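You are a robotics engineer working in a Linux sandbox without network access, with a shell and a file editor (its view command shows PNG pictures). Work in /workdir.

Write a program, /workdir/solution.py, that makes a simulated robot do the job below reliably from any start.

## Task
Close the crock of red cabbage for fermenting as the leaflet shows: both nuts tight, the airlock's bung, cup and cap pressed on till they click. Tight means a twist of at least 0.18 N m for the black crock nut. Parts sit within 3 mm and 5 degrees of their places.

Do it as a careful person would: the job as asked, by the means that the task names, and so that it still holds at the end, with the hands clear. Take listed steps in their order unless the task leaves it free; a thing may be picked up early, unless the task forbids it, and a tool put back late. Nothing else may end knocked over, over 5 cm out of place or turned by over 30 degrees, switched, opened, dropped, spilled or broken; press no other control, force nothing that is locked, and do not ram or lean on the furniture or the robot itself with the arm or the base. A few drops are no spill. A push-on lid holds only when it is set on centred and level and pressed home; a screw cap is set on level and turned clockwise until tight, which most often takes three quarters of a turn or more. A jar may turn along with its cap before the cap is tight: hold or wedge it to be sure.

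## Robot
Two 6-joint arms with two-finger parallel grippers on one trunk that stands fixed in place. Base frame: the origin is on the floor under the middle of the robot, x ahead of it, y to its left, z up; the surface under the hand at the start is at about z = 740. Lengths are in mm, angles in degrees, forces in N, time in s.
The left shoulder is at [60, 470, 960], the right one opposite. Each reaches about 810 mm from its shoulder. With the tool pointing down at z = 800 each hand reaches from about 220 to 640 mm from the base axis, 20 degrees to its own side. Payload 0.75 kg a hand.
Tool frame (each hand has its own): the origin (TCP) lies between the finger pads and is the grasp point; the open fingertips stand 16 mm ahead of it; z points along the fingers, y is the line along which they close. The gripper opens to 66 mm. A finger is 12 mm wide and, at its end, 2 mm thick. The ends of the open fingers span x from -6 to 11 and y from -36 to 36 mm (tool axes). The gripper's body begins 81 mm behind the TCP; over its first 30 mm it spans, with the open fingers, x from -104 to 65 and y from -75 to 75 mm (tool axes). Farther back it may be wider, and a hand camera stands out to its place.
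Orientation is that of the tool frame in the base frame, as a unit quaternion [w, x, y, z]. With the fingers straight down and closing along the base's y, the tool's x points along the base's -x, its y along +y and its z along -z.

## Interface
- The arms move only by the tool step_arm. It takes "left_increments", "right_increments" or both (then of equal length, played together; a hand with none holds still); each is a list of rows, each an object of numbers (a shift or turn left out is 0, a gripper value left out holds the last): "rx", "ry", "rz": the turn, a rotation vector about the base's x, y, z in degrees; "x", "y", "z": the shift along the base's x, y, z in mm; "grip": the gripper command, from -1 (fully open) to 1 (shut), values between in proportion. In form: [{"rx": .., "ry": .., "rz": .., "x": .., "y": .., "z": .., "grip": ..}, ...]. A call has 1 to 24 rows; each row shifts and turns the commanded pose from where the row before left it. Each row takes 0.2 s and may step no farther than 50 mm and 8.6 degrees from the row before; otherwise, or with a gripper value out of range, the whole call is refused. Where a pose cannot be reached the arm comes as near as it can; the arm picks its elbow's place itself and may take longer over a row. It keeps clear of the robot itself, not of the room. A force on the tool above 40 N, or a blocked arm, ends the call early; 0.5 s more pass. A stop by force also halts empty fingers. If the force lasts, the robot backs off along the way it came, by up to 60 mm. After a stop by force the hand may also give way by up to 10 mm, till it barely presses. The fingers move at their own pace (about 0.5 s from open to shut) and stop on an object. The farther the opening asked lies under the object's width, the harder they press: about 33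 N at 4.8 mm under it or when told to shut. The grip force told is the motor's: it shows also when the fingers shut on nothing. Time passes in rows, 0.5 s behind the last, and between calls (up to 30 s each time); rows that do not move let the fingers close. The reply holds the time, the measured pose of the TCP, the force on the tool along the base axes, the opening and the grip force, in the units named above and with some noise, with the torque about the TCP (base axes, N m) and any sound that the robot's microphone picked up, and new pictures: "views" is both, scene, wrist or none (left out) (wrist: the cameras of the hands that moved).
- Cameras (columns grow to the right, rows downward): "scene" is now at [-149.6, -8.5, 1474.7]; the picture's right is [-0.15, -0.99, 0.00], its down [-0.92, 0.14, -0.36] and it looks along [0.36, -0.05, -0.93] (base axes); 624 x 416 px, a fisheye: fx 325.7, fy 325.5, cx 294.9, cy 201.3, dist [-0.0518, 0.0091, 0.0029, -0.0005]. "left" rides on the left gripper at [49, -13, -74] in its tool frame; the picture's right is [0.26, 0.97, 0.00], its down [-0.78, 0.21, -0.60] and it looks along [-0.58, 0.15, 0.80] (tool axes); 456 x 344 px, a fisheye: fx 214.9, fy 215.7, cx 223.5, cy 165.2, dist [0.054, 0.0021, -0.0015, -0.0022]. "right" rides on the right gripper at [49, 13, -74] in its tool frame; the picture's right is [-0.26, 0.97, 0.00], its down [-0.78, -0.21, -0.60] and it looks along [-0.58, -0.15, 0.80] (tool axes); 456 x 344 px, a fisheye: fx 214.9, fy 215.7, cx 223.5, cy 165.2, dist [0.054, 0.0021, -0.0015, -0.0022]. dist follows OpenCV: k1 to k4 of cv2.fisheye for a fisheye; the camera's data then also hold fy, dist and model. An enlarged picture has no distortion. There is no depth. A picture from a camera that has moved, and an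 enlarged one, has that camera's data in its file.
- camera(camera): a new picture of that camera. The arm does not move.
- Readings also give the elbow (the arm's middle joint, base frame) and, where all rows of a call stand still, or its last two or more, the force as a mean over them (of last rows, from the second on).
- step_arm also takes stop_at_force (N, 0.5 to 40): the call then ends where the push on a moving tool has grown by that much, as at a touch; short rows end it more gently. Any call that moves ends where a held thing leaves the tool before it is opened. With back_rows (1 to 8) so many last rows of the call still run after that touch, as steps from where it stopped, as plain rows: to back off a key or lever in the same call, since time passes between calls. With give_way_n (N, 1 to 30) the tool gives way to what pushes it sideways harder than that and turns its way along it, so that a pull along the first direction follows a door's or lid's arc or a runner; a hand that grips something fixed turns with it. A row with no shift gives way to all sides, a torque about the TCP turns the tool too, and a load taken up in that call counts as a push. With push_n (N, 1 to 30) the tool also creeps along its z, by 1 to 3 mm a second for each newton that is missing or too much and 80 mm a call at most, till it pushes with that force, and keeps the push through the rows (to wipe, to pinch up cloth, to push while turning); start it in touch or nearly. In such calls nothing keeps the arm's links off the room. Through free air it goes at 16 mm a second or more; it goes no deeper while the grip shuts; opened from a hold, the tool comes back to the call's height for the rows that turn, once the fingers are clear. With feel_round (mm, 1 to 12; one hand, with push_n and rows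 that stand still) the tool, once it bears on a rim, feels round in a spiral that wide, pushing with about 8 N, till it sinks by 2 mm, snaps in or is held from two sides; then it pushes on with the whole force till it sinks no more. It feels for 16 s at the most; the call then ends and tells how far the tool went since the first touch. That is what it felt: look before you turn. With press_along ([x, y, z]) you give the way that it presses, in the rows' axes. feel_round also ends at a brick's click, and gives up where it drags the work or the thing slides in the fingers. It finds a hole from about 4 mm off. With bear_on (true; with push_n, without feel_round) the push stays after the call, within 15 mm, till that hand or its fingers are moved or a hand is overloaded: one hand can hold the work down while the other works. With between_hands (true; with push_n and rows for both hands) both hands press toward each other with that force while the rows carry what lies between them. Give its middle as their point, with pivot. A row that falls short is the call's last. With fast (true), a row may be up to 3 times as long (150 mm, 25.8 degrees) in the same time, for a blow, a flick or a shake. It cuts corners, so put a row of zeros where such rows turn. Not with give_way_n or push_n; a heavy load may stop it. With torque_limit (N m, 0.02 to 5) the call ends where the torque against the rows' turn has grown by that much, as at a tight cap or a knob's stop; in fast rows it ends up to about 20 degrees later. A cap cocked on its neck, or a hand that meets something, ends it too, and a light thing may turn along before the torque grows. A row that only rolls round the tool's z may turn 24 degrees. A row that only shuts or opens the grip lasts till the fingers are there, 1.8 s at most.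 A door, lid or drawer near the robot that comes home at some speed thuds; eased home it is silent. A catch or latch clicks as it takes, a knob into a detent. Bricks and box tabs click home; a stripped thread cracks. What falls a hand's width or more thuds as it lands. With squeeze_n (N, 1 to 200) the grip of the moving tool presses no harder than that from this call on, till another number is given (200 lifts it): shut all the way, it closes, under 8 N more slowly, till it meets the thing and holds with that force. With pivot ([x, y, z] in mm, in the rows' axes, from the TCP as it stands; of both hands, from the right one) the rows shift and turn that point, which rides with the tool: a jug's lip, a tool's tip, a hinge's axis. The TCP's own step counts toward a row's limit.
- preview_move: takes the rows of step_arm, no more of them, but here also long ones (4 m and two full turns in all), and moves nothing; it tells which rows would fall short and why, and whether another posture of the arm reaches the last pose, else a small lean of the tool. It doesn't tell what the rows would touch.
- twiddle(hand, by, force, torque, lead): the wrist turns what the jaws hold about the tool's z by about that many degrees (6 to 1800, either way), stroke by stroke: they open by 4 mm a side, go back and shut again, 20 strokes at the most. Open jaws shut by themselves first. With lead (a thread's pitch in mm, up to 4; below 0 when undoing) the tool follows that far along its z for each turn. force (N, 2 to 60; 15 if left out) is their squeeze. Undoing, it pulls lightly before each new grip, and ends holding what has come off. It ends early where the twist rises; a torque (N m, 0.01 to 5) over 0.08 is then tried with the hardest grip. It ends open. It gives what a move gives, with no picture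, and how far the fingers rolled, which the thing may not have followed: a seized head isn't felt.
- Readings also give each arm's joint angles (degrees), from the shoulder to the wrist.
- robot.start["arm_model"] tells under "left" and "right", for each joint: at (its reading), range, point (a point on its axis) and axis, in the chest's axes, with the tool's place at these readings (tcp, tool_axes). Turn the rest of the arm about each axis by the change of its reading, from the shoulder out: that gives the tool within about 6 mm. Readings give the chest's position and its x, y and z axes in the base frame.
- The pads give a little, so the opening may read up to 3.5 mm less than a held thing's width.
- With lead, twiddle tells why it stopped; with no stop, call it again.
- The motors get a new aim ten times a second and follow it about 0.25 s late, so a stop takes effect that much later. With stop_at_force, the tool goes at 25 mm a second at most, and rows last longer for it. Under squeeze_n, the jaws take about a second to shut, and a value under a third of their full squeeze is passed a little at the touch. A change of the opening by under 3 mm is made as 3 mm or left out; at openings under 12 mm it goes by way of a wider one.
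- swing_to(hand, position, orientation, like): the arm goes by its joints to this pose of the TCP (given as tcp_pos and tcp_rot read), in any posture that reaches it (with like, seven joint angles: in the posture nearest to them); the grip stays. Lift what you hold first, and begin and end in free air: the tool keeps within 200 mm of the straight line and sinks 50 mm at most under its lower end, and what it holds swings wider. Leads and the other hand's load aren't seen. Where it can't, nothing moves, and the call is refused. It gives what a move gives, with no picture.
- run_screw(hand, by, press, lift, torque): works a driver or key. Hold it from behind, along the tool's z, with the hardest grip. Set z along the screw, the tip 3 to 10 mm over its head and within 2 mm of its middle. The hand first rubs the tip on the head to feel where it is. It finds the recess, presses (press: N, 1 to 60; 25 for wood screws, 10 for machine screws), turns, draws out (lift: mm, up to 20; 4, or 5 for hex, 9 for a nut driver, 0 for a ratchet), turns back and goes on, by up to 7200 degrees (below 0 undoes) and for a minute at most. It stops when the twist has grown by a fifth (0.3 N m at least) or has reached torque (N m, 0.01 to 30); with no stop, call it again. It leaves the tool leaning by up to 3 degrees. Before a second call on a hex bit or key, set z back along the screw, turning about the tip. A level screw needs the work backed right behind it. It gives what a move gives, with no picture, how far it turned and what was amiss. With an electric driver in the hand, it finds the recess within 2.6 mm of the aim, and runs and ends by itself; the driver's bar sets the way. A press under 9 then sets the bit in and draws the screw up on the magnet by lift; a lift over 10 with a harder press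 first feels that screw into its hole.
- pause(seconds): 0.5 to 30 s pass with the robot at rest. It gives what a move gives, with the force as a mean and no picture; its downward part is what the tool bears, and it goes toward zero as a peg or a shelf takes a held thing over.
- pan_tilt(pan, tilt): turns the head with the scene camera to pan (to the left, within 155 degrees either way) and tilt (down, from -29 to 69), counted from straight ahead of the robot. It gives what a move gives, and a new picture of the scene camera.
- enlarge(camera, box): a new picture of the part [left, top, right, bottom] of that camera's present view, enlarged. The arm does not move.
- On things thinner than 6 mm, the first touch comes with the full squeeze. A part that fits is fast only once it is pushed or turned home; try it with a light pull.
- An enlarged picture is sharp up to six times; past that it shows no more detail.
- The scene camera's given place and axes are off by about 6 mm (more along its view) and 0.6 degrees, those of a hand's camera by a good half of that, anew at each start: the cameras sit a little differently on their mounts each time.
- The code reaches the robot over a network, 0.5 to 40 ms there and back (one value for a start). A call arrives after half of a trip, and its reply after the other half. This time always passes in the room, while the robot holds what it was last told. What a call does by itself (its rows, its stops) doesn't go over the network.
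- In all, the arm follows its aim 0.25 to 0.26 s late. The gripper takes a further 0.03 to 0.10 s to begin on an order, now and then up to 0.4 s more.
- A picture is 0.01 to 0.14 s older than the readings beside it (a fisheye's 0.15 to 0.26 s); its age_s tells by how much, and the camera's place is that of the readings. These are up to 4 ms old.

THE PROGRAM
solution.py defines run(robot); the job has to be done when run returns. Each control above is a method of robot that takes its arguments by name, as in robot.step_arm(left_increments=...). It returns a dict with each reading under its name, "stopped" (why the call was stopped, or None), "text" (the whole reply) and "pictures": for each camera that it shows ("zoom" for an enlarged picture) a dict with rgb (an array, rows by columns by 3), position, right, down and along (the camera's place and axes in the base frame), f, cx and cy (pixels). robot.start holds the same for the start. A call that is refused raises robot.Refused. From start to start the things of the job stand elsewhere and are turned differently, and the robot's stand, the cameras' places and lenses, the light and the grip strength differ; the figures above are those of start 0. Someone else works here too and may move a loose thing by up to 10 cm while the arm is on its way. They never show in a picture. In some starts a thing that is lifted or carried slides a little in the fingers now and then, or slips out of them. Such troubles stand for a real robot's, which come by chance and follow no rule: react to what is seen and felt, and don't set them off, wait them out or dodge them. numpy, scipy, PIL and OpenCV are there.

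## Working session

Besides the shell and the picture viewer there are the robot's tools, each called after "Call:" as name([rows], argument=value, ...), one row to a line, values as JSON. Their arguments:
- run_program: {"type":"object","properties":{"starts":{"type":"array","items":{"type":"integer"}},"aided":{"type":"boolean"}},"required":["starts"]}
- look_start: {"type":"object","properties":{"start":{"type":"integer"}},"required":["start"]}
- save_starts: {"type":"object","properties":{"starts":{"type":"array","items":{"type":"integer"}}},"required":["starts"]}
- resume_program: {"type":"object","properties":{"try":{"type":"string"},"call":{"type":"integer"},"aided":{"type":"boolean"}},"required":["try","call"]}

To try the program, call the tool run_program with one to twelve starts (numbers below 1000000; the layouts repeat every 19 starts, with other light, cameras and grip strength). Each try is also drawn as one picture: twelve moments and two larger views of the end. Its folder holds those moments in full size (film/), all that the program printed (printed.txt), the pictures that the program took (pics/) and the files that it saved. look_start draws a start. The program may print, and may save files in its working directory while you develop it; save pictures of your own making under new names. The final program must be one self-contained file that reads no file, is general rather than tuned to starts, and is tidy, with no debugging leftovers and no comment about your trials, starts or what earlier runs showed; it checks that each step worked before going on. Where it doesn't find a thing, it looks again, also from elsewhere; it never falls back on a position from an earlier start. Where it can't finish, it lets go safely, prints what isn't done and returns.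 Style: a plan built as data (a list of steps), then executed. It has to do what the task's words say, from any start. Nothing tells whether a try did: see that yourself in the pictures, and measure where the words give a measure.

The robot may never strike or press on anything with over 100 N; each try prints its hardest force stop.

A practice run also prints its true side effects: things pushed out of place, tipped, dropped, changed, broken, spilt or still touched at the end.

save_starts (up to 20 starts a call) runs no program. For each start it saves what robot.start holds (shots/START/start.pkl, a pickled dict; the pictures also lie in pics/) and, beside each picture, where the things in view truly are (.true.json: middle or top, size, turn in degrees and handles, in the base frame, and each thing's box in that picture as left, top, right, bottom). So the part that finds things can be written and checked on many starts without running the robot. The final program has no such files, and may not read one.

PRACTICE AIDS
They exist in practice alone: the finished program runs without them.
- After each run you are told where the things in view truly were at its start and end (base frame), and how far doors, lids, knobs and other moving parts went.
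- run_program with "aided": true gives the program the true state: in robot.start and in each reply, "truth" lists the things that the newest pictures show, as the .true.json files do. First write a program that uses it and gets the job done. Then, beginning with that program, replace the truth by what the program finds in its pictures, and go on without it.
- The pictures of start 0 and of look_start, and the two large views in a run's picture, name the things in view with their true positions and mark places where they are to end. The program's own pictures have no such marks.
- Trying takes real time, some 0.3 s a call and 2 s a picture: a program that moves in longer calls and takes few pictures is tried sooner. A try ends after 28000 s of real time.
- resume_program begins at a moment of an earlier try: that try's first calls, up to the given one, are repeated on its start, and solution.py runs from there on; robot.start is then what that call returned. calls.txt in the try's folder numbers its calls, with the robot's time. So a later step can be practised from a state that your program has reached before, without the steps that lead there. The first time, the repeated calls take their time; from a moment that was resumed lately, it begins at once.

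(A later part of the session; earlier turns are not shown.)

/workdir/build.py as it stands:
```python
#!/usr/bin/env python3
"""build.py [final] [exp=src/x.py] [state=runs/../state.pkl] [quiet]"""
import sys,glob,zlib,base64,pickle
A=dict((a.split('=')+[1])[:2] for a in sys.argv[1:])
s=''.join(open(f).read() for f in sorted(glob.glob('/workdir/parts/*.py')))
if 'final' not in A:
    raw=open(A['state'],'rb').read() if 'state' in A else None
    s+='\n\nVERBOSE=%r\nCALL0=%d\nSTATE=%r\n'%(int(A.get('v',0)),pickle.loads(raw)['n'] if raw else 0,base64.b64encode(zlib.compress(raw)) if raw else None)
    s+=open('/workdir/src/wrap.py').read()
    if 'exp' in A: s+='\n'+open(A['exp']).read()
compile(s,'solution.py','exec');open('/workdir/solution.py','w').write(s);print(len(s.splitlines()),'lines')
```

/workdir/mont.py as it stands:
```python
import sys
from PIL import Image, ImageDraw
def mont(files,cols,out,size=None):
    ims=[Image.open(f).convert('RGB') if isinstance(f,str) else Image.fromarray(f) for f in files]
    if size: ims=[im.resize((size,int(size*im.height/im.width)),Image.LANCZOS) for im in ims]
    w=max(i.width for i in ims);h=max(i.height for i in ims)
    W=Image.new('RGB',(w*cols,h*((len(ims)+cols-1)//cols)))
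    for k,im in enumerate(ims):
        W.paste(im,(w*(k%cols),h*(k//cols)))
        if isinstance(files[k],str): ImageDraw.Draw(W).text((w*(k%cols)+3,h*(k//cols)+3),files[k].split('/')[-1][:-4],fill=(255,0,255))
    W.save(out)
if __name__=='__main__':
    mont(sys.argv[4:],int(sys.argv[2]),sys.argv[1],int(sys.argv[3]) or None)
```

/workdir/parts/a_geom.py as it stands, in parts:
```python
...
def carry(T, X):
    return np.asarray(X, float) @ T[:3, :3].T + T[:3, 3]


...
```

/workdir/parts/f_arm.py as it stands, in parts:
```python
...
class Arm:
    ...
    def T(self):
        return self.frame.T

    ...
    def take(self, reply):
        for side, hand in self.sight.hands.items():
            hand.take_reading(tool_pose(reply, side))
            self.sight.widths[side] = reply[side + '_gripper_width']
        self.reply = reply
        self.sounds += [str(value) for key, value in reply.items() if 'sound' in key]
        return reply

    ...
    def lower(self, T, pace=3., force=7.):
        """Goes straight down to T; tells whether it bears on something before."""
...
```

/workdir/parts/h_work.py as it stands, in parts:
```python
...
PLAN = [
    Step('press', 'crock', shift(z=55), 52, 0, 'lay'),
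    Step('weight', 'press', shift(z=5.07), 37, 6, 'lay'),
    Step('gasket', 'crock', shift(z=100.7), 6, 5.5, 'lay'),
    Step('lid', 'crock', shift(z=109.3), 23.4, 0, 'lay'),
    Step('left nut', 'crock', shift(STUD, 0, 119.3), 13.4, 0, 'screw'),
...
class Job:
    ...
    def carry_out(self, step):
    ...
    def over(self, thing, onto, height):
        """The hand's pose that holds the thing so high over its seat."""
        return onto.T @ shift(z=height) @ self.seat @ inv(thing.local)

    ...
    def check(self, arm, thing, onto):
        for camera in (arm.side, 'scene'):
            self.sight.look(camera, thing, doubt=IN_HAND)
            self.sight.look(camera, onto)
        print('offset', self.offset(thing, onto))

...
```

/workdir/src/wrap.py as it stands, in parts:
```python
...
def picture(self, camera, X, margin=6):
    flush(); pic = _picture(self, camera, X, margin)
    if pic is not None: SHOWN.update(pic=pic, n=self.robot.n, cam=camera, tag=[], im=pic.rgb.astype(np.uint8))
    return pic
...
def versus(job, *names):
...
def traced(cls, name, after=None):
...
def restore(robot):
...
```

Call:
run_program(starts=[3,7], aided=true)

```text
start 3: the program ran to its end; ended at 398 s after 370 calls; force stops 0; side effects: none; picture: runs/019_start3/film.png
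truly, at the start (base frame, mm): red cabbage crock middle [475.0, 70.0, 806.0], turned -90.0 degrees; cabbage press middle [298.0, 314.0, 761.0], turned -91.0 degrees; crock weight middle [321.0, 197.0, 752.0], turned -70.0 degrees; crock gasket middle [502.0, 302.0, 744.0], turned 51.0 degrees; crock lid middle [513.0, -156.0, 754.0], turned 2.0 degrees; airlock float middle [362.0, -68.0, 759.0], turned 119.0 degrees; black crock nut middle [286.0, 86.0, 749.0], turned -68.0 degrees; black crock nut middle [357.0, 27.0, 749.0], turned -15.0 degrees; airlock bung middle [345.0, 99.0, 752.0], turned -121.0 degrees; airlock cup middle [282.0, -151.0, 760.0], turned 141.0 degrees; airlock cap middle [316.0, -211.0, 750.0], turned -20.0 degrees; airlock holder middle [297.0, -58.0, 750.0], turned -82.0 degrees; fermenting crock leaflet middle [677.0, 80.0, 943.0], turned -90.0 degrees
truly, at the end (base frame, mm): red cabbage crock middle [475.0, 70.0, 806.0], turned -90.0 degrees; cabbage press middle [475.0, 71.0, 816.0], turned -75.0 degrees; crock weight middle [474.0, 71.0, 812.0], turned 20.0 degrees; crock gasket middle [475.0, 70.0, 844.0], turned -6.0 degrees; crock lid middle [474.0, 70.0, 863.0], turned 90.0 degrees; airlock float middle [362.0, -68.0, 759.0], turned 119.0 degrees; black crock nut middle [286.0, 86.0, 749.0], turned -68.0 degrees; black crock nut middle [357.0, 27.0, 749.0], turned -15.0 degrees; airlock bung middle [345.0, 99.0, 752.0], turned -121.0 degrees; airlock cup middle [282.0, -151.0, 760.0], turned 141.0 degrees; airlock cap middle [316.0, -211.0, 750.0], turned -20.0 degrees
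truly, parts that move: light switch rocker turns from -7 (shut) to 7 (open) degrees: 7 at the start, 7 to 7 on the way, 7 at the end
 63.17] [3.5, 4.2, 1.4]
  steer 341 [-0.72  0.43 29.22  1.35 -0.86  0.17] [44.29 63.21] [-5.1, -4.8, -0.2]
  steer 342 [-0.92  0.53 29.02  1.34 -0.86  0.17] [44.3  63.25] [-0.3, 0.3, 1.1]
  steer 343 [ 0.22 -0.24 28.48  1.18 -1.02 -0.18] [44.33 63.26] [1.5, -0.1, 2.3]
   vs truth: crock [6, 2, 1] t0/0 @[475.0, 70.0, 806.0] [740.0, 873.0]; lid [6, 3, 1] t1/1 @[475.0, 69.0, 891.0] [874.0, 908.0]
>> 343 lay right lid crock lid
  steer 344 [ 0.05 -0.39 30.73  1.1  -0.89 -0.23] [44.6  63.42] [-4.9, -6.1, -0.5]
  steer 345 [ 0.97 -0.1  31.26  1.14 -1.16 -0.26] [44.65 63.32] [2.2, 1.4, 2.0]
  steer 346 [ 0.76  0.27 28.25  1.18 -1.14 -0.16] [44.9  63.46] [2.5, 2.6, 3.1]
  steer 347 [ 0.12  0.29 25.31  1.07 -1.14  0.08] [45.09 63.63] [2.1, 1.1, 1.3]
  steer 348 [-0.63  0.22 21.45  0.91 -0.86  0.34] [45.43 63.62] [0.6, 1.7, 2.6]
  steer 349 [-1.14 -0.61 18.52  1.03 -0.81 -0.09] [45.38 64.36] [2.9, 2.6, 2.1]
  steer 350 [-0.89 -0.83 16.41  1.09 -0.77 -0.28] [45.51 64.55] [2.7, 2.9, 2.6]
  steer 351 [ 0.24 -0.49 13.42  1.17 -1.02 -0.21] [45.87 64.57] [2.8, 3.0, 3.3]
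  steer 352 [ 0.05 -0.23 10.9   1.16 -1.14 -0.37] [46.04 64.79] [2.5, 2.7, 2.3]
  steer 353 [-1.38  0.78  8.12  1.43 -1.09  0.1 ] [46.22 65.12] [2.2, 1.4, 3.5]
  steer 354 [-1.01  1.2   7.05  1.62 -1.04  0.2 ] [46.41 65.06] [1.6, 2.7, 4.4]
  steer 355 [-0.85  1.42  6.26  1.78 -1.02  0.06] [46.48 65.15] [-1.3, -0.5, 6.4]
  steer 356 [-0.86  1.52  6.26  1.78 -1.02  0.06] [46.49 65.12] [-3.1, -2.8, 8.4]
>> 357 check right lid crock
   v0358 right lid:0.46(1.4,2.3)
   v0359 right cro:0.00
   v0360 scene lid:0.51(5.0,4.8)
offset [-3.72  0.08 -1.31  0.79 -3.33  4.57]
   v0361 scene cro:0.74(3.7,0.0)
   vs truth: crock [6, 2, 1] t0/0 @[475.0, 70.0, 806.0] [740.0, 873.0]; lid [2, 2, -1] t3/0 @[474.0, 70.0, 863.0] [849.0, 877.0]
>> 361 let_go right lid crock
   v0364 right lid:0.45(4.2,3.8)
laid lid [ -0.13   3.71 108.9    0.05   0.02  -0.21]
   v0366 right lid:0.64(0.3,5.2)
   vs truth: crock [8, 2, 1] t0/0 @[475.0, 70.0, 806.0] [740.0, 873.0]; lid [5, 2, 0] t0/0 @[474.0, 70.0, 863.0] [849.0, 877.0]
>> 366 survey 
   v0370 scene cro:0.68(2.3,0.1) cap:0.85(1.5,0.0) bun:0.65(2.7,0.1) lef:0.89(0.9,0.0) rig:0.89(0.4,0.0) flo:0.76(1.6,0.0) cup:0.68(4.2,0.2) hol:0.77(0.7,0.0)
   vs truth: crock [5, 2, 1] t0/0; press [6, 1, 1] t0/0; weight [6, 1, 6] t1/0; gasket [7, 1, 3] t1/0; lid [5, 2, 0] t0/0; float [6, 0, 0] t0/0; nut [5, 2, 0] t0/0; nut [5, 1, 0] t0/0; bung [4, 2, 0] t0/0; cup [5, 1, -1] t81/85; cap [5, 0, 1] t0/0

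start 7: the program ran to its end; ended at 381 s after 388 calls; force stops 0; side effects: none; picture: runs/019_start7/film.png
truly, at the start (base frame, mm): red cabbage crock middle [525.0, 20.0, 806.0], turned -90.0 degrees; cabbage press middle [376.0, 275.0, 761.0], turned -85.0 degrees; crock weight middle [380.0, 93.0, 752.0], turned -82.0 degrees; crock gasket middle [547.0, 261.0, 744.0], turned 90.0 degrees; crock lid middle [542.0, -216.0, 754.0], turned 1.0 degrees; airlock float middle [408.0, -61.0, 759.0], turned 178.0 degrees; black crock nut middle [293.0, 174.0, 749.0], turned -82.0 degrees; black crock nut middle [403.0, 159.0, 749.0], turned 155.0 degrees; airlock bung middle [374.0, 12.0, 752.0], turned 138.0 degrees; airlock cup middle [383.0, -134.0, 776.0], turned -90.0 degrees; airlock cap middle [342.0, -241.0, 750.0], turned -128.0 degrees; airlock holder middle [383.0, -134.0, 750.0], turned -90.0 degrees; fermenting crock leaflet middle [746.0, 16.0, 943.0], turned -92.0 degrees
truly, at the end (base frame, mm): red cabbage crock middle [525.0, 20.0, 806.0], turned -90.0 degrees; cabbage press middle [523.0, 22.0, 816.0], turned -155.0 degrees; crock weight middle [524.0, 23.0, 812.0], turned -123.0 degrees; crock gasket middle [524.0, 21.0, 844.0], turned 130.0 degrees; crock lid middle [525.0, 20.0, 863.0], turned 90.0 degrees; airlock float middle [408.0, -61.0, 759.0], turned 178.0 degrees; black crock nut middle [293.0, 174.0, 749.0], turned -82.0 degrees; black crock nut middle [403.0, 159.0, 749.0], turned 155.0 degrees; airlock bung middle [374.0, 12.0, 752.0], turned 138.0 degrees; airlock cup middle [383.0, -134.0, 776.0], turned -90.0 degrees; airlock cap middle [342.0, -241.0, 750.0], turned -128.0 degrees
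truly, parts that move: light switch rocker turns from -7 (shut) to 7 (open) degrees: 7 at the start, 7 to 7 on the way, 7 at the end
1.0, -2.3, 1.3]
  steer 356 [-0.37 -0.36 28.1   0.44 -0.54 -0.18] [42.45 66.41] [-3.4, -3.6, 1.1]
  steer 357 [-0.77  0.53 27.9   0.44 -0.54 -0.18] [42.54 66.29] [-1.7, -2.0, 1.4]
  steer 358 [-0.77  0.63 27.6   0.44 -0.54 -0.18] [42.57 66.28] [-2.9, -3.2, 0.8]
  steer 359 [-0.82  0.58 27.39  0.33 -0.66 -0.08] [42.58 66.3 ] [0.1, 0.2, 1.0]
   vs truth: crock [-4, 2, 0] t0/0 @[525.0, 20.0, 806.0] [740.0, 873.0]; lid [-2, 3, 1] t1/1 @[523.0, 20.0, 890.0] [875.0, 906.0]
>> 359 lay right lid crock lid
  steer 360 [-1.05  1.16 33.01  0.47 -0.64  0.24] [42.68 66.24] [1.9, 2.5, 1.7]
  steer 361 [-0.47  0.48 30.92  0.54 -0.77  0.26] [42.76 66.57] [2.3, 0.9, 1.9]
  steer 362 [-0.27  0.3  27.21  0.65 -0.48 -0.06] [43.08 66.71] [0.9, 1.0, 1.8]
  steer 363 [-0.01  0.11 24.71  0.69 -0.57 -0.09] [43.23 66.97] [1.1, 1.8, 2.3]
  steer 364 [-0.54 -0.55 21.6   0.61 -0.5   0.02] [43.37 67.29] [2.1, 3.0, 2.2]
  steer 365 [-0.5  -0.88 18.28  0.57 -0.35 -0.1 ] [43.63 67.41] [-2.4, -1.5, 2.3]
  steer 366 [-0.22 -0.66 15.89  0.64 -0.48 -0.08] [43.84 67.57] [-0.8, -0.4, 1.2]
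  steer 367 [ 0.18 -0.57 12.88  0.64 -0.48 -0.08] [44.17 67.57] [1.4, 1.0, 2.1]
  steer 368 [-0.29 -0.4  10.91  0.81 -0.74  0.19] [44.21 68.04] [3.1, 1.7, 1.6]
  steer 369 [-0.2  -0.62  7.2   0.82 -0.68  0.05] [44.5  68.23] [-0.9, -0.6, 1.1]
  steer 370 [ 0.81  0.04  5.91  0.99 -0.82 -0.19] [44.74 68.17] [1.9, 0.7, 6.3]
  steer 371 [ 1.4   0.36  5.82  1.09 -1.12 -0.4 ] [44.73 68.33] [1.2, 0.7, 7.8]
>> 372 check right lid crock
   v0373 right lid:0.26
   v0374 right cro:0.00
   v0375 scene lid:0.53(7.9,4.6)
offset [-2.85 -0.21 -2.   -0.08 -3.64 -4.02]
   v0376 scene cro:0.75(0.8,0.0)
   vs truth: crock [-3, 2, 0] t0/0 @[525.0, 20.0, 806.0] [740.0, 873.0]; lid [-7, 2, -2] t4/0 @[525.0, 20.0, 863.0] [849.0, 877.0]
>> 376 let_go right lid crock
   v0379 right lid:0.51(2.9,3.5)
laid lid [ -0.32   2.43 108.63  -0.18   0.    -2.32]
   v0381 right lid:0.62(0.6,2.7)
   vs truth: crock [-2, 2, 0] t0/0 @[525.0, 20.0, 806.0] [740.0, 873.0]; lid [-4, 2, 0] t0/0 @[525.0, 20.0, 863.0] [849.0, 877.0]
>> 381 survey 
   v0385 scene lea:0.86(6.1,0.1) cro:0.70(1.6,1.1) cap:0.86(1.5,0.0) bun:0.53(3.1,0.0) lef:0.89(1.0,0.0) rig:0.89(0.9,0.1) flo:0.75(2.3,0.1) cup:0.72(0.4,0.1)
   vs truth: crock [-4, 2, 0] t0/0; press [-2, 1, 1] t0/0; weight [-4, -1, 4] t2/0; gasket [-4, 2, 2] t0/0; lid [-5, 2, -1] t0/0; float [-3, 2, 0] t0/0; nut [-5, 2, 0] t0/0; nut [-4, 2, 0] t0/0; bung [-4, 2, 0] t0/0; cup [-1, 1, -3] t7/0; cap [-2, 1, 1] t0/0
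```

```bash
cd /workdir && grep -A12 'check right lid' runs/019_start7/printed.txt | grep -v steer | cut -c1-170; cd runs/019_start7; python3 ../../mont.py ../../tmp/a.png 4 450 $(ls v*.jpg | tail -16 | head -16)
```

```text
>> 329 check right lid crock
   v0330 right lid:0.47(1.3,0.5)
   v0331 right cro:0.00
   v0332 scene lid:0.44(1.1,0.2)
offset [-3.91  1.46 57.61 -0.48  2.69  0.  ]
   v0333 scene cro:0.77(0.6,0.3)
   vs truth: crock [-4, 2, 0] t0/0 @[525.0, 20.0, 806.0] [740.0, 873.0]; lid [-3, 2, 0] t3/3 @[521.0, 22.0, 921.0] [902.0, 940.0]
>> 336 check right lid crock
   v0337 right lid:0.47(0.1,0.1)
   v0338 right cro:0.00
   v0339 scene lid:0.47(0.9,0.1)
offset [-0.42 -2.28 46.75  0.36 -0.39 -0.31]
   v0340 scene cro:0.77(0.3,0.1)
   vs truth: crock [-4, 2, 0] t0/0 @[525.0, 20.0, 806.0] [740.0, 873.0]; lid [-3, 2, 0] t0/0 @[524.0, 18.0, 910.0] [895.0, 925.0]
--
>> 348 check right lid crock
   v0349 right lid:0.45(0.0,0.1)
   v0350 right cro:0.00
   v0351 scene lid:0.47(1.0,0.1)
offset [-0.3  -1.66 29.01  0.4  -0.34 -0.31]
   v0352 scene cro:0.80(0.2,0.1)
   vs truth: crock [-4, 2, 0] t0/0 @[525.0, 20.0, 806.0] [740.0, 873.0]; lid [-3, 2, -1] t0/0 @[524.0, 18.0, 893.0] [878.0, 908.0]
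--
>> 372 check right lid crock
   v0373 right lid:0.26
   v0374 right cro:0.00
   v0375 scene lid:0.53(7.9,4.6)
offset [-2.85 -0.21 -2.   -0.08 -3.64 -4.02]
   v0376 scene cro:0.75(0.8,0.0)
   vs truth: crock [-3, 2, 0] t0/0 @[525.0, 20.0, 806.0] [740.0, 873.0]; lid [-7, 2, -2] t4/0 @[525.0, 20.0, 863.0] [849.0, 877.0]
>> 376 let_go right lid crock
   v0379 right lid:0.51(2.9,3.5)
laid lid [ -0.32   2.43 108.63  -0.18   0.    -2.32]
   v0381 right lid:0.62(0.6,2.7)
   vs truth: crock [-2, 2, 0] t0/0 @[525.0, 20.0, 806.0] [740.0, 873.0]; lid [-4, 2, 0] t0/0 @[525.0, 20.0, 863.0] [849.0, 877.0]
>> 381 survey 
```

View /workdir/tmp/a.png

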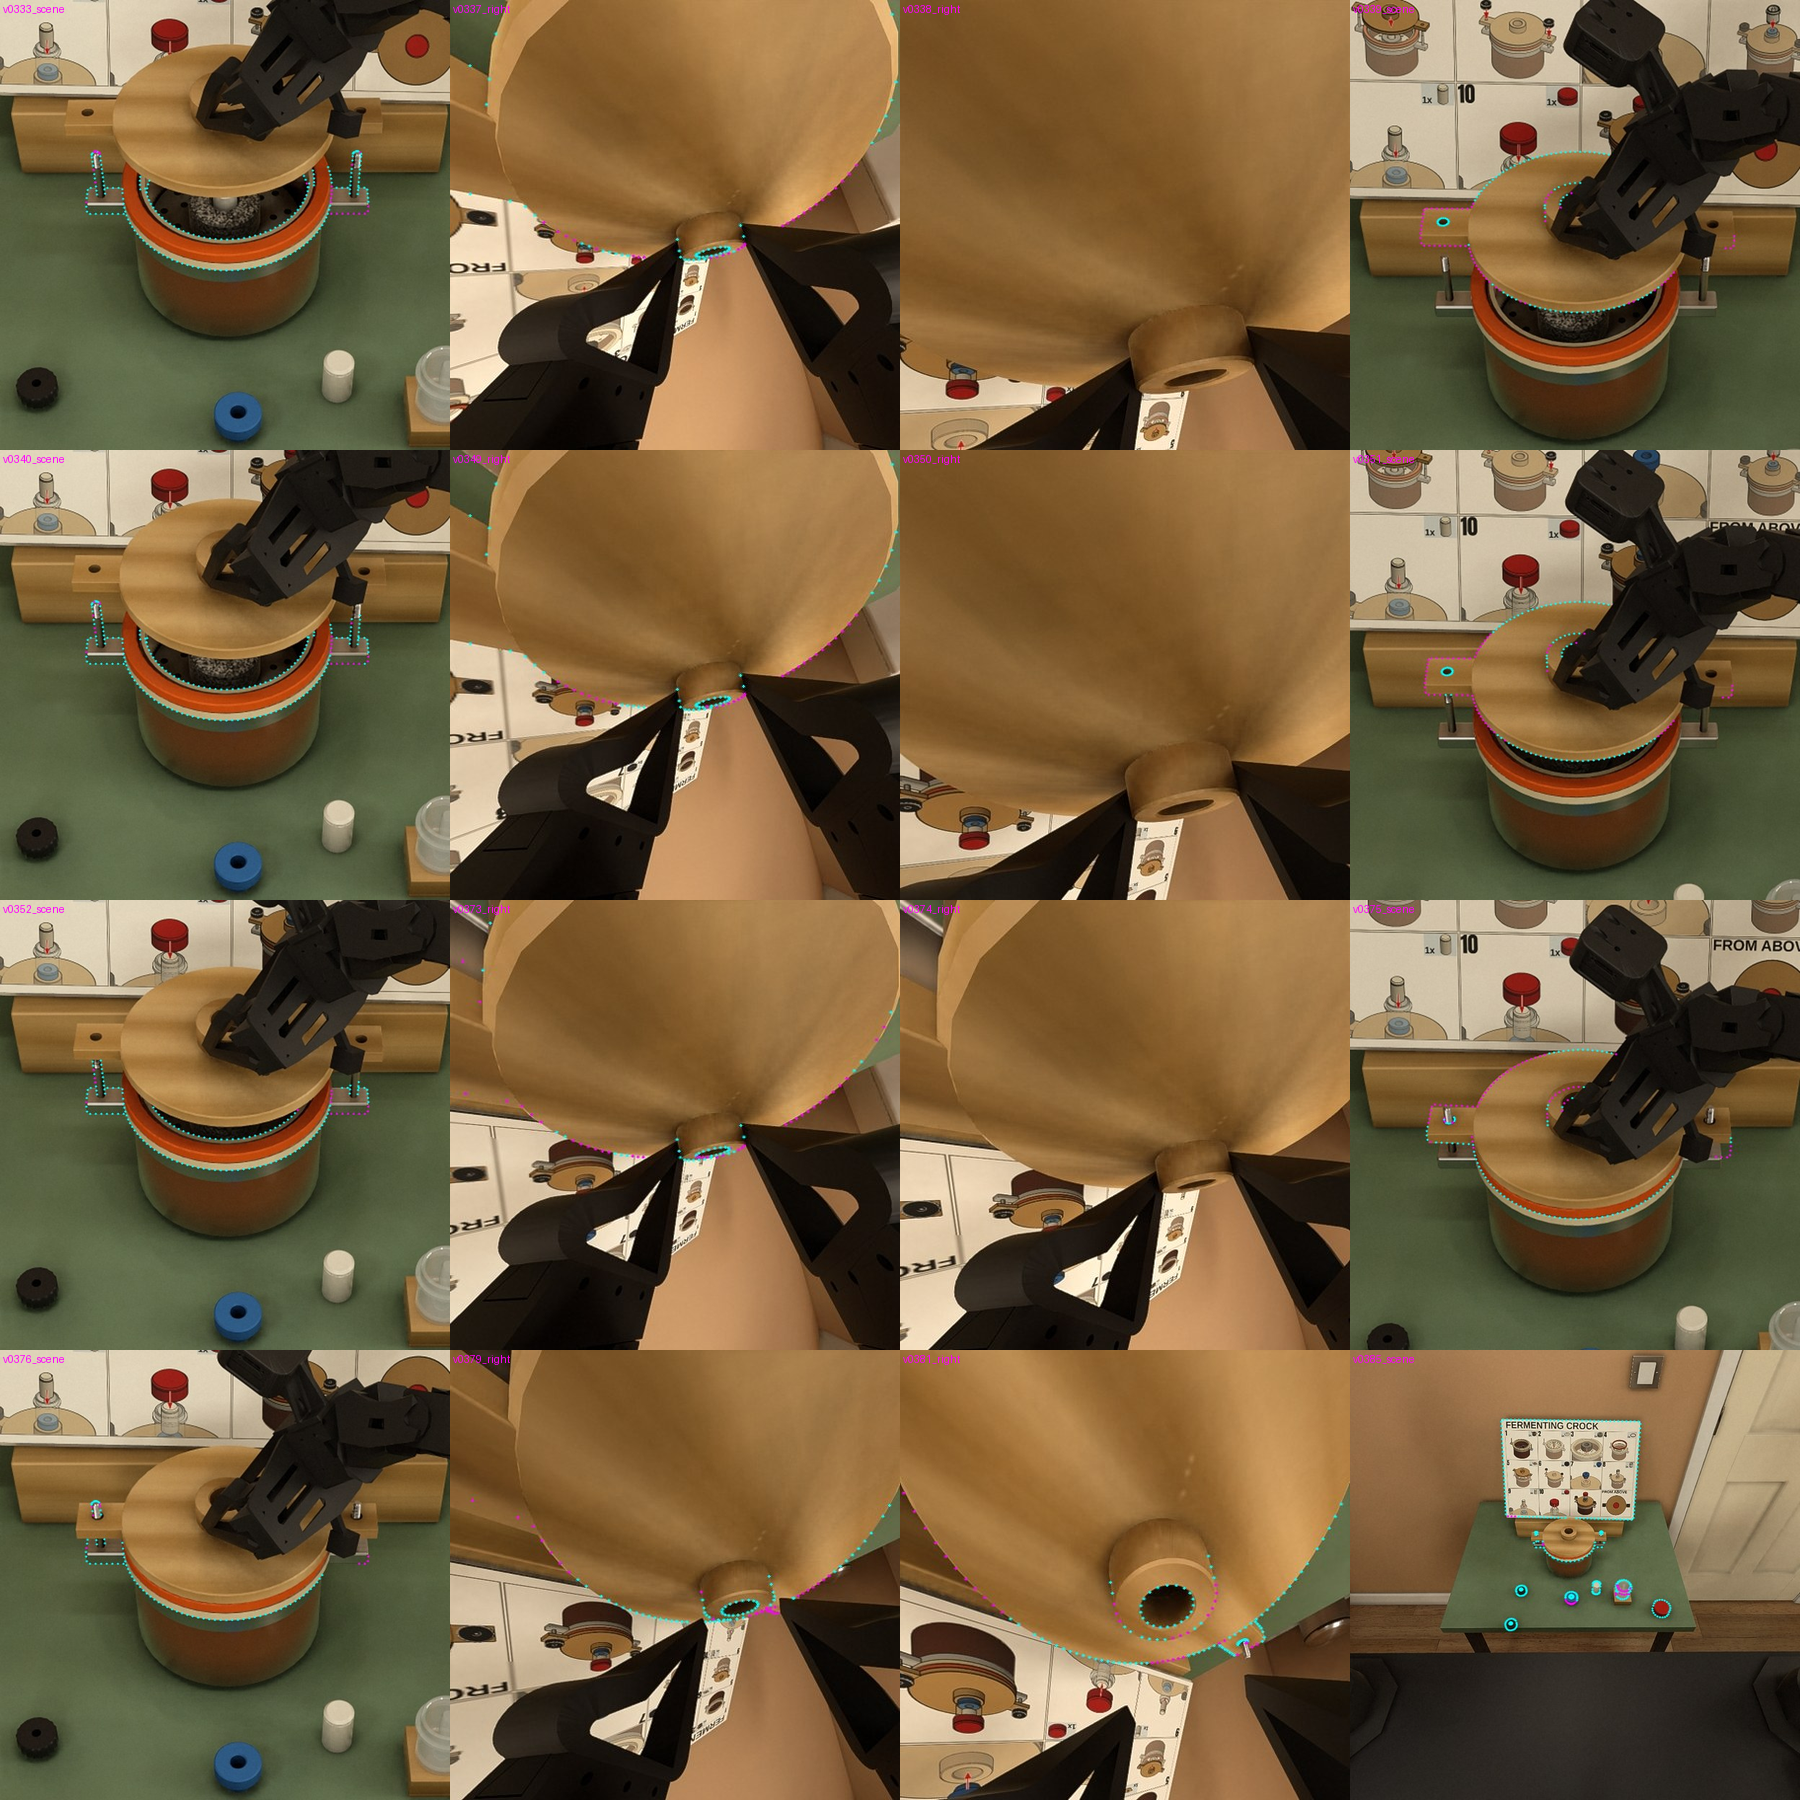

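```bash
cd /workdir && ls runs/019_start3/*.pkl runs/019_start7/*.pkl | tail -22; tail -3 runs/019_start3/calls.txt; cat > src/x3.py <<'EOF'
def screw(self, arm, thing, onto, step):
    print('bears',arm.lower(self.over(thing, onto, -3),2.5,6))
    self.check(arm, thing, onto)
    for i in range(5):
        r=arm.take(self.robot.twiddle(hand=arm.side,by=360,force=15,torque=0.25,lead=1.5))
        print(arm.T[:3,3],arm.q,r[arm.side+'_force'],r[arm.side+'_ft_torque'],r['t'])
        r=self.robot.camera(camera='scene');versus(self,thing.name,'crock','lid')
        print([t for t in r['truth'] if 'nut' in t['name']][:2] if i==0 else [(t['centre'],t['yaw']) for t in r['truth'] if 'nut' in t['name']])
        self.sight.picture('scene',carry(thing.T,thing.cloud))
Job.screw=screw;traced(Job,'screw')
def experiment(robot):
    job=restore(robot)
    job.carry_out(PLAN[4])
EOF
python3 build.py exp=src/x3.py v=2 state=$(ls runs/019_start3/state_*end.pkl)
```

```text
runs/019_start3/log.pkl
runs/019_start3/state_0050_carry_out.pkl
runs/019_start3/state_0121_lay.pkl
runs/019_start3/state_0153_carry_out.pkl
runs/019_start3/state_0204_lay.pkl
runs/019_start3/state_0225_carry_out.pkl
runs/019_start3/state_0263_lay.pkl
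runs/019_start3/state_0277_carry_out.pkl
runs/019_start3/state_0343_lay.pkl
runs/019_start3/state_0370_end.pkl
runs/019_start7/log.pkl
runs/019_start7/state_0054_carry_out.pkl
runs/019_start7/state_0110_lay.pkl
runs/019_start7/state_0147_carry_out.pkl
runs/019_start7/state_0209_lay.pkl
runs/019_start7/state_0238_carry_out.pkl
runs/019_start7/state_0288_lay.pkl
runs/019_start7/state_0299_carry_out.pkl
runs/019_start7/state_0359_lay.pkl
runs/019_start7/state_0388_end.pkl
368 396.9 s step_arm
369 398.4 s step_arm
370 398.4 s enlarge
1454 lines
```

Call:
resume_program(try="019_start3", call=370, aided=true)

```text
start 3: the program ran to its end; ended at 527 s after 72 calls; force stops 0; side effects: kraut lid is still touched; kraut nut1 is still touched; picture: runs/020_start3/film.png
truly, at the start (base frame, mm): red cabbage crock middle [475.0, 70.0, 806.0], turned -90.0 degrees; cabbage press middle [298.0, 314.0, 761.0], turned -91.0 degrees; crock weight middle [321.0, 197.0, 752.0], turned -70.0 degrees; crock gasket middle [502.0, 302.0, 744.0], turned 51.0 degrees; crock lid middle [513.0, -156.0, 754.0], turned 2.0 degrees; airlock float middle [362.0, -68.0, 759.0], turned 119.0 degrees; black crock nut middle [286.0, 86.0, 749.0], turned -68.0 degrees; black crock nut middle [357.0, 27.0, 749.0], turned -15.0 degrees; airlock bung middle [345.0, 99.0, 752.0], turned -121.0 degrees; airlock cup middle [282.0, -151.0, 760.0], turned 141.0 degrees; airlock cap middle [316.0, -211.0, 750.0], turned -20.0 degrees; airlock holder middle [297.0, -58.0, 750.0], turned -82.0 degrees; fermenting crock leaflet middle [677.0, 80.0, 943.0], turned -90.0 degrees
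truly, at the end (base frame, mm): red cabbage crock middle [476.0, 71.0, 806.0], turned -90.0 degrees; cabbage press middle [476.0, 71.0, 816.0], turned -75.0 degrees; crock weight middle [475.0, 72.0, 812.0], turned 19.0 degrees; crock gasket middle [476.0, 71.0, 844.0], turned -7.0 degrees; crock lid middle [476.0, 69.0, 863.0], turned 90.0 degrees; airlock float middle [362.0, -68.0, 759.0], turned 119.0 degrees; black crock nut middle [286.0, 86.0, 749.0], turned -68.0 degrees; black crock nut middle [476.0, 166.0, 873.0], turned -177.0 degrees; airlock bung middle [345.0, 99.0, 752.0], turned -121.0 degrees; airlock cup middle [282.0, -151.0, 760.0], turned 141.0 degrees; airlock cap middle [316.0, -211.0, 750.0], turned -20.0 degrees; fermenting crock leaflet middle [685.0, 88.0, 943.0], turned -87.0 degrees; airlock holder middle [297.0, -58.0, 750.0], turned -82.0 degrees
truly, parts that move: light switch rocker turns from -7 (shut) to 7 (open) degrees: 7 at the start, 7 to 7 on the way, 7 at the end
 t38/0 @[286.0, 86.0, 749.0] [740.0, 758.0]; nut [14, 4, -15] t38/0 @[477.0, 165.0, 873.0] [864.0, 882.0]
[{'name': 'black crock nut', 'centre': [286.0, 86.0, 749.0], 'size': [30.0, 30.0, 18.0], 'yaw': -68.0, 'tilt': 0, 'foot_top_z': [740.0, 758.0]}, {'name': 'black crock nut', 'centre': [477.0, 165.0, 873.0], 'size': [30.0, 30.0, 18.0], 'yaw': -178.0, 'tilt': 0, 'foot_top_z': [864.0, 882.0]}]
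   [431 twiddle] fingers rolled: 0.0 | strokes: 0 | stopped: the jaws are shut, and hold nothing
[484.54 170.6  869.69] [-36.92  27.32  91.11   4.84  43.28 123.18] [1.5, 3.2, -1.9] [0.15, -0.21, 0.04] 520.6
   vs truth: crock [4, 2, 1] t0/0 @[476.0, 70.0, 806.0] [740.0, 873.0]; lid [3, 3, 0] t0/0 @[476.0, 69.0, 863.0] [849.0, 877.0]; nut [205, 83, 110] t38/0 @[286.0, 86.0, 749.0] [740.0, 758.0]; nut [14, 4, -14] t38/0 @[477.0, 165.0, 873.0] [864.0, 882.0]
[([286.0, 86.0, 749.0], -68.0), ([477.0, 165.0, 873.0], -178.0)]
   [434 twiddle] fingers rolled: 0.0 | strokes: 0 | stopped: the jaws are shut, and hold nothing
[484.14 170.84 870.11] [-37.05  27.29  91.04   5.32  43.56 122.89] [2.1, 2.3, 1.6] [0.35, 0.05, -0.03] 522.8
   vs truth: crock [4, 2, 1] t0/0 @[476.0, 70.0, 806.0] [740.0, 873.0]; lid [3, 3, 0] t0/0 @[476.0, 69.0, 863.0] [849.0, 877.0]; nut [205, 84, 110] t38/0 @[286.0, 86.0, 749.0] [740.0, 758.0]; nut [14, 5, -14] t38/0 @[477.0, 165.0, 873.0] [864.0, 882.0]
[([286.0, 86.0, 749.0], -68.0), ([477.0, 165.0, 873.0], -177.0)]
   [437 twiddle] fingers rolled: 0.0 | strokes: 0 | stopped: the jaws are shut, and hold nothing
[483.63 171.05 870.31] [-37.18  27.34  90.82   5.75  44.09 122.66] [-1.2, 4.5, -1.3] [0.31, -0.25, -0.03] 524.9
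   vs truth: crock [4, 1, 1] t0/0 @[476.0, 71.0, 806.0] [740.0, 873.0]; lid [3, 3, 0] t0/0 @[476.0, 69.0, 863.0] [849.0, 877.0]; nut [204, 84, 110] t38/0 @[286.0, 86.0, 749.0] [740.0, 758.0]; nut [14, 4, -14] t38/0 @[476.0, 166.0, 873.0] [864.0, 882.0]
[([286.0, 86.0, 749.0], -68.0), ([476.0, 166.0, 873.0], -177.0)]
   [440 twiddle] fingers rolled: 0.0 | strokes: 0 | stopped: the jaws are shut, and hold nothing
[483.74 170.89 870.63] [-37.32  27.43  90.56   6.26  44.46 122.12] [-2.4, 5.5, -1.3] [0.16, -0.15, -0.03] 527.0
   vs truth: crock [4, 1, 1] t0/0 @[476.0, 71.0, 806.0] [740.0, 873.0]; lid [3, 3, 0] t0/0 @[476.0, 69.0, 863.0] [849.0, 877.0]; nut [205, 84, 111] t38/0 @[286.0, 86.0, 749.0] [740.0, 758.0]; nut [15, 4, -13] t38/0 @[476.0, 166.0, 873.0] [864.0, 882.0]
[([286.0, 86.0, 749.0], -68.0), ([476.0, 166.0, 873.0], -177.0)]
```

```bash
cd /workdir && grep -v "^\[{" runs/020_start3/printed.txt | cut -c1-220 | head -75; cd runs/020_start3; python3 ../../mont.py ../../tmp/a.png 5 360 $(ls v*.jpg | tail -20 )
```

```text
>> 370 carry_out left nut
>> 370 survey 
   v0371 scene cro:0.72(0.7,0.0) cap:0.85(1.4,0.0) bun:0.65(2.4,0.1) lef:0.89(0.9,0.1) rig:0.89(0.6,0.0) flo:0.77(1.5,0.0) cup:0.68(4.1,0.2) hol:0.77(0.7,0.0)
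   vs truth: crock [5, 2, 1] t0/0; press [5, 1, 1] t0/0; weight [6, 1, 6] t1/0; gasket [6, 1, 3] t1/0; lid [5, 2, 0] t0/0; float [6, 0, 0] t0/0; nut [4, 2, 0] t0/0; nut [5, 1, 0] t0/0; bung [4, 2, 0] t0/0; cup [5, 1, -1]
>> 371 pick left left nut
   v0377 left lef:0.46(0.9,1.5)
  steer 381 [-0.65  1.1  19.88 -0.21 -0.06 -0.05] [41.12 86.35] [-0.8, 2.3, 3.6]
  steer 382 [-0.95  1.51 13.7  -0.04  0.13 -0.12] [41.85 86.3 ] [-3.0, 6.5, 2.9]
  steer 383 [ 0.53 -0.94  8.79 -0.72 -0.41 -0.45] [42.53 86.35] [-1.6, 2.2, 3.6]
  steer 384 [-0.95  0.84  1.02 -0.09 -0.03 -0.31] [43.42 86.23] [-3.0, 6.5, 3.1]
  steer 385 [-0.36 -1.34  0.62 -0.71 -0.07 -0.19] [43.58 86.06] [-2.0, 1.8, 3.5]
   v0380 left lef:0.49(1.0,0.9)
  steer 387 [-0.39 -0.84 -0.29 -0.75 -0.22 -0.19] [43.57 86.13] [-0.7, -1.2, 2.9]
  steer 388 [-0.03 -0.6  -0.24 -0.85 -0.39  0.28] [43.58 86.16] [0.4, 4.2, 2.2]
gripped left nut 28.9 32.0
   v0386 left lef:0.55(1.3,0.8)
   v0391 left lef:0.42(1.5,1.2)
   vs truth: nut [75, -57, 38] t1/0 @[286.0, 86.0, 749.0] [740.0, 758.0]; nut [5, 2, 0] t1/1 @[356.0, 27.0, 787.0] [778.0, 796.0]
>> 391 bring left left nut crock left nut
>> 394 check left left nut crock
   v0395 left lef:0.42(0.4,0.2)
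   v0396 left cro:0.58(1.3,0.2)
   v0397 scene lef:0.00
offset [-1.33 -0.65 54.02 -0.55  0.22  0.09]
   v0398 scene cro:0.70(1.4,0.2)
   vs truth: crock [5, 2, 1] t0/0 @[475.0, 70.0, 806.0] [740.0, 873.0]; nut [193, 81, 173] t1/0 @[286.0, 86.0, 749.0] [740.0, 758.0]; nut [5, 3, 0] t1/2 @[474.0, 164.0, 922.0] [912.0, 931.0]
>> 399 check left left nut crock
   v0400 left lef:0.43(0.3,0.2)
   v0401 left cro:0.59(0.8,0.1)
   v0402 scene lef:0.00
offset [ 0.35  2.64 31.57  0.11 -0.33 -0.44]
   v0403 scene cro:0.72(2.1,0.1)
   vs truth: crock [5, 2, 1] t0/0 @[475.0, 70.0, 806.0] [740.0, 873.0]; nut [194, 84, 151] t0/0 @[286.0, 86.0, 749.0] [740.0, 758.0]; nut [5, 2, 0] t0/2 @[475.0, 168.0, 900.0] [890.0, 909.0]
  steer 404 [ 0.7   2.3  31.23  0.01 -0.06  0.09] [22.39 90.63] [0.6, 0.1, 2.8]
  steer 405 [-0.57  1.43 29.18  0.16  0.05  0.14] [22.55 90.76] [-2.2, 2.4, 2.2]
  steer 406 [ 0.39 -0.31 29.01 -0.23 -0.37 -0.25] [22.57 90.91] [2.7, -2.3, 2.1]
  steer 407 [ 0.85 -0.65  8.26 -0.4  -0.55 -0.24] [22.57 91.06] [1.3, -1.0, 2.8]
  steer 408 [ 0.49 -0.6   5.36 -0.39 -0.56 -0.22] [22.73 91.39] [1.2, -1.4, 3.3]
  steer 409 [ 0.28  0.06  1.4  -0.23 -0.21  0.15] [23.14 91.47] [-1.6, 2.4, 1.3]
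  steer 410 [ 0.34  0.06  0.99 -0.2  -0.11  0.14] [23.23 91.37] [1.3, 0.1, 3.3]
>> 410 check left left nut crock
   v0411 left lef:0.43(0.1,0.0)
   v0412 left cro:0.56(0.2,0.0)
   v0413 scene lef:0.00
offset [-0.1   0.21 21.07 -0.21 -0.24  0.15]
   v0414 scene cro:0.75(1.7,0.1)
   vs truth: crock [5, 2, 1] t0/0 @[475.0, 70.0, 806.0] [740.0, 873.0]; nut [194, 82, 140] t0/0 @[286.0, 86.0, 749.0] [740.0, 758.0]; nut [5, 3, 0] t0/1 @[475.0, 165.0, 889.0] [880.0, 899.0]
   vs truth: crock [5, 2, 1] t0/0 @[475.0, 70.0, 806.0] [740.0, 873.0]; nut [194, 82, 140] t0/0 @[286.0, 86.0, 749.0] [740.0, 758.0]; nut [5, 3, 0] t0/1 @[475.0, 165.0, 889.0] [880.0, 899.0]
>> 414 screw left left nut crock left nut
  steer 415 [ 0.66 -0.33 22.24 -0.23 -0.22  0.25] [23.4  91.56] [1.2, -0.6, 3.6]
  steer 416 [ 0.23  0.33 20.61 -0.07 -0.15  0.16] [23.48 91.73] [1.5, -1.0, 4.1]
  steer 417 [-0.23  0.08 17.82 -0.02 -0.17 -0.03] [23.68 92.  ] [1.9, -0.8, 3.7]
  steer 418 [-0.41 -0.09 16.12 -0.01 -0.17 -0.02] [23.81 92.14] [1.8, -0.3, 4.7]
  steer 419 [ 0.09 -0.28 14.36 -0.15 -0.28 -0.04] [23.96 92.31] [2.3, -1.4, 4.0]
  steer 420 [ 0.05  0.1  11.84 -0.07 -0.42  0.  ] [24.1  92.64] [1.9, -1.3, 4.0]
  steer 421 [-0.   -0.1   8.69 -0.21 -0.27 -0.12] [24.39 92.82] [3.1, -1.7, 3.6]
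  steer 422 [ 0.11 -0.09  8.6  -0.19 -0.28 -0.23] [24.42 92.8 ] [1.1, 0.1, 9.3]
  steer 423 [ 0.46 -0.19  8.45 -0.41 -0.59 -0.13] [24.3  93.13] [1.0, 0.8, 14.7]
bears True
>> 423 check left left nut crock
   v0424 left lef:0.42(0.2,0.6)
   v0425 left cro:0.49(0.4,0.0)
   v0426 scene lef:0.00
offset [-0.08  0.3   5.87 -0.31 -0.77 -0.27]
   v0427 scene cro:0.78(1.3,0.2)
   vs truth: crock [5, 2, 1] t0/0 @[475.0, 70.0, 806.0] [740.0, 873.0]; nut [194, 82, 125] t1/0 @[286.0, 86.0, 749.0] [740.0, 758.0]; nut [5, 3, 0] t1/0 @[475.0, 165.0, 874.0] [865.0, 883.0]
   [428 twiddle] fingers rolled: 151.0 | strokes: 4 | stopped: the grip shut on nothing
[484.61 170.52 869.45] [-36.81  27.36  91.1    4.38  43.24 123.35] [2.7, 0.4, 0.7] [0.25, -0.05, 0.01] 518.5
   vs truth: crock [4, 2, 1] t0/0 @[476.0, 70.0, 806.0] [740.0, 873.0]; lid [3, 3, 0] t0/0 @[476.0, 69.0, 863.0] [849.0, 877.0]; nut [205, 83, 109] t38/0 @[286.0, 86.0, 749.0] [740.0, 758.0]; nut [14, 4, -15] t38/0 @[477
   [431 twiddle] fingers rolled: 0.0 | strokes: 0 | stopped: the jaws are shut, and hold nothing
[484.54 170.6  869.69] [-36.92  27.32  91.11   4.84  43.28 123.18] [1.5, 3.2, -1.9] [0.15, -0.21, 0.04] 520.6
   vs truth: crock [4, 2, 1] t0/0 @[476.0, 70.0, 806.0] [740.0, 873.0]; lid [3, 3, 0] t0/0 @[476.0, 69.0, 863.0] [849.0, 877.0]; nut [205, 83, 110] t38/0 @[286.0, 86.0, 749.0] [740.0, 758.0]; nut [14, 4, -14] t38/0 @[477
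[([286.0, 86.0, 749.0], -68.0), ([477.0, 165.0, 873.0], -178.0)]
   [434 twiddle] fingers rolled: 0.0 | strokes: 0 | stopped: the jaws are shut, and hold nothing
[484.14 170.84 870.11] [-37.05  27.29  91.04   5.32  43.56 122.89] [2.1, 2.3, 1.6] [0.35, 0.05, -0.03] 522.8
```

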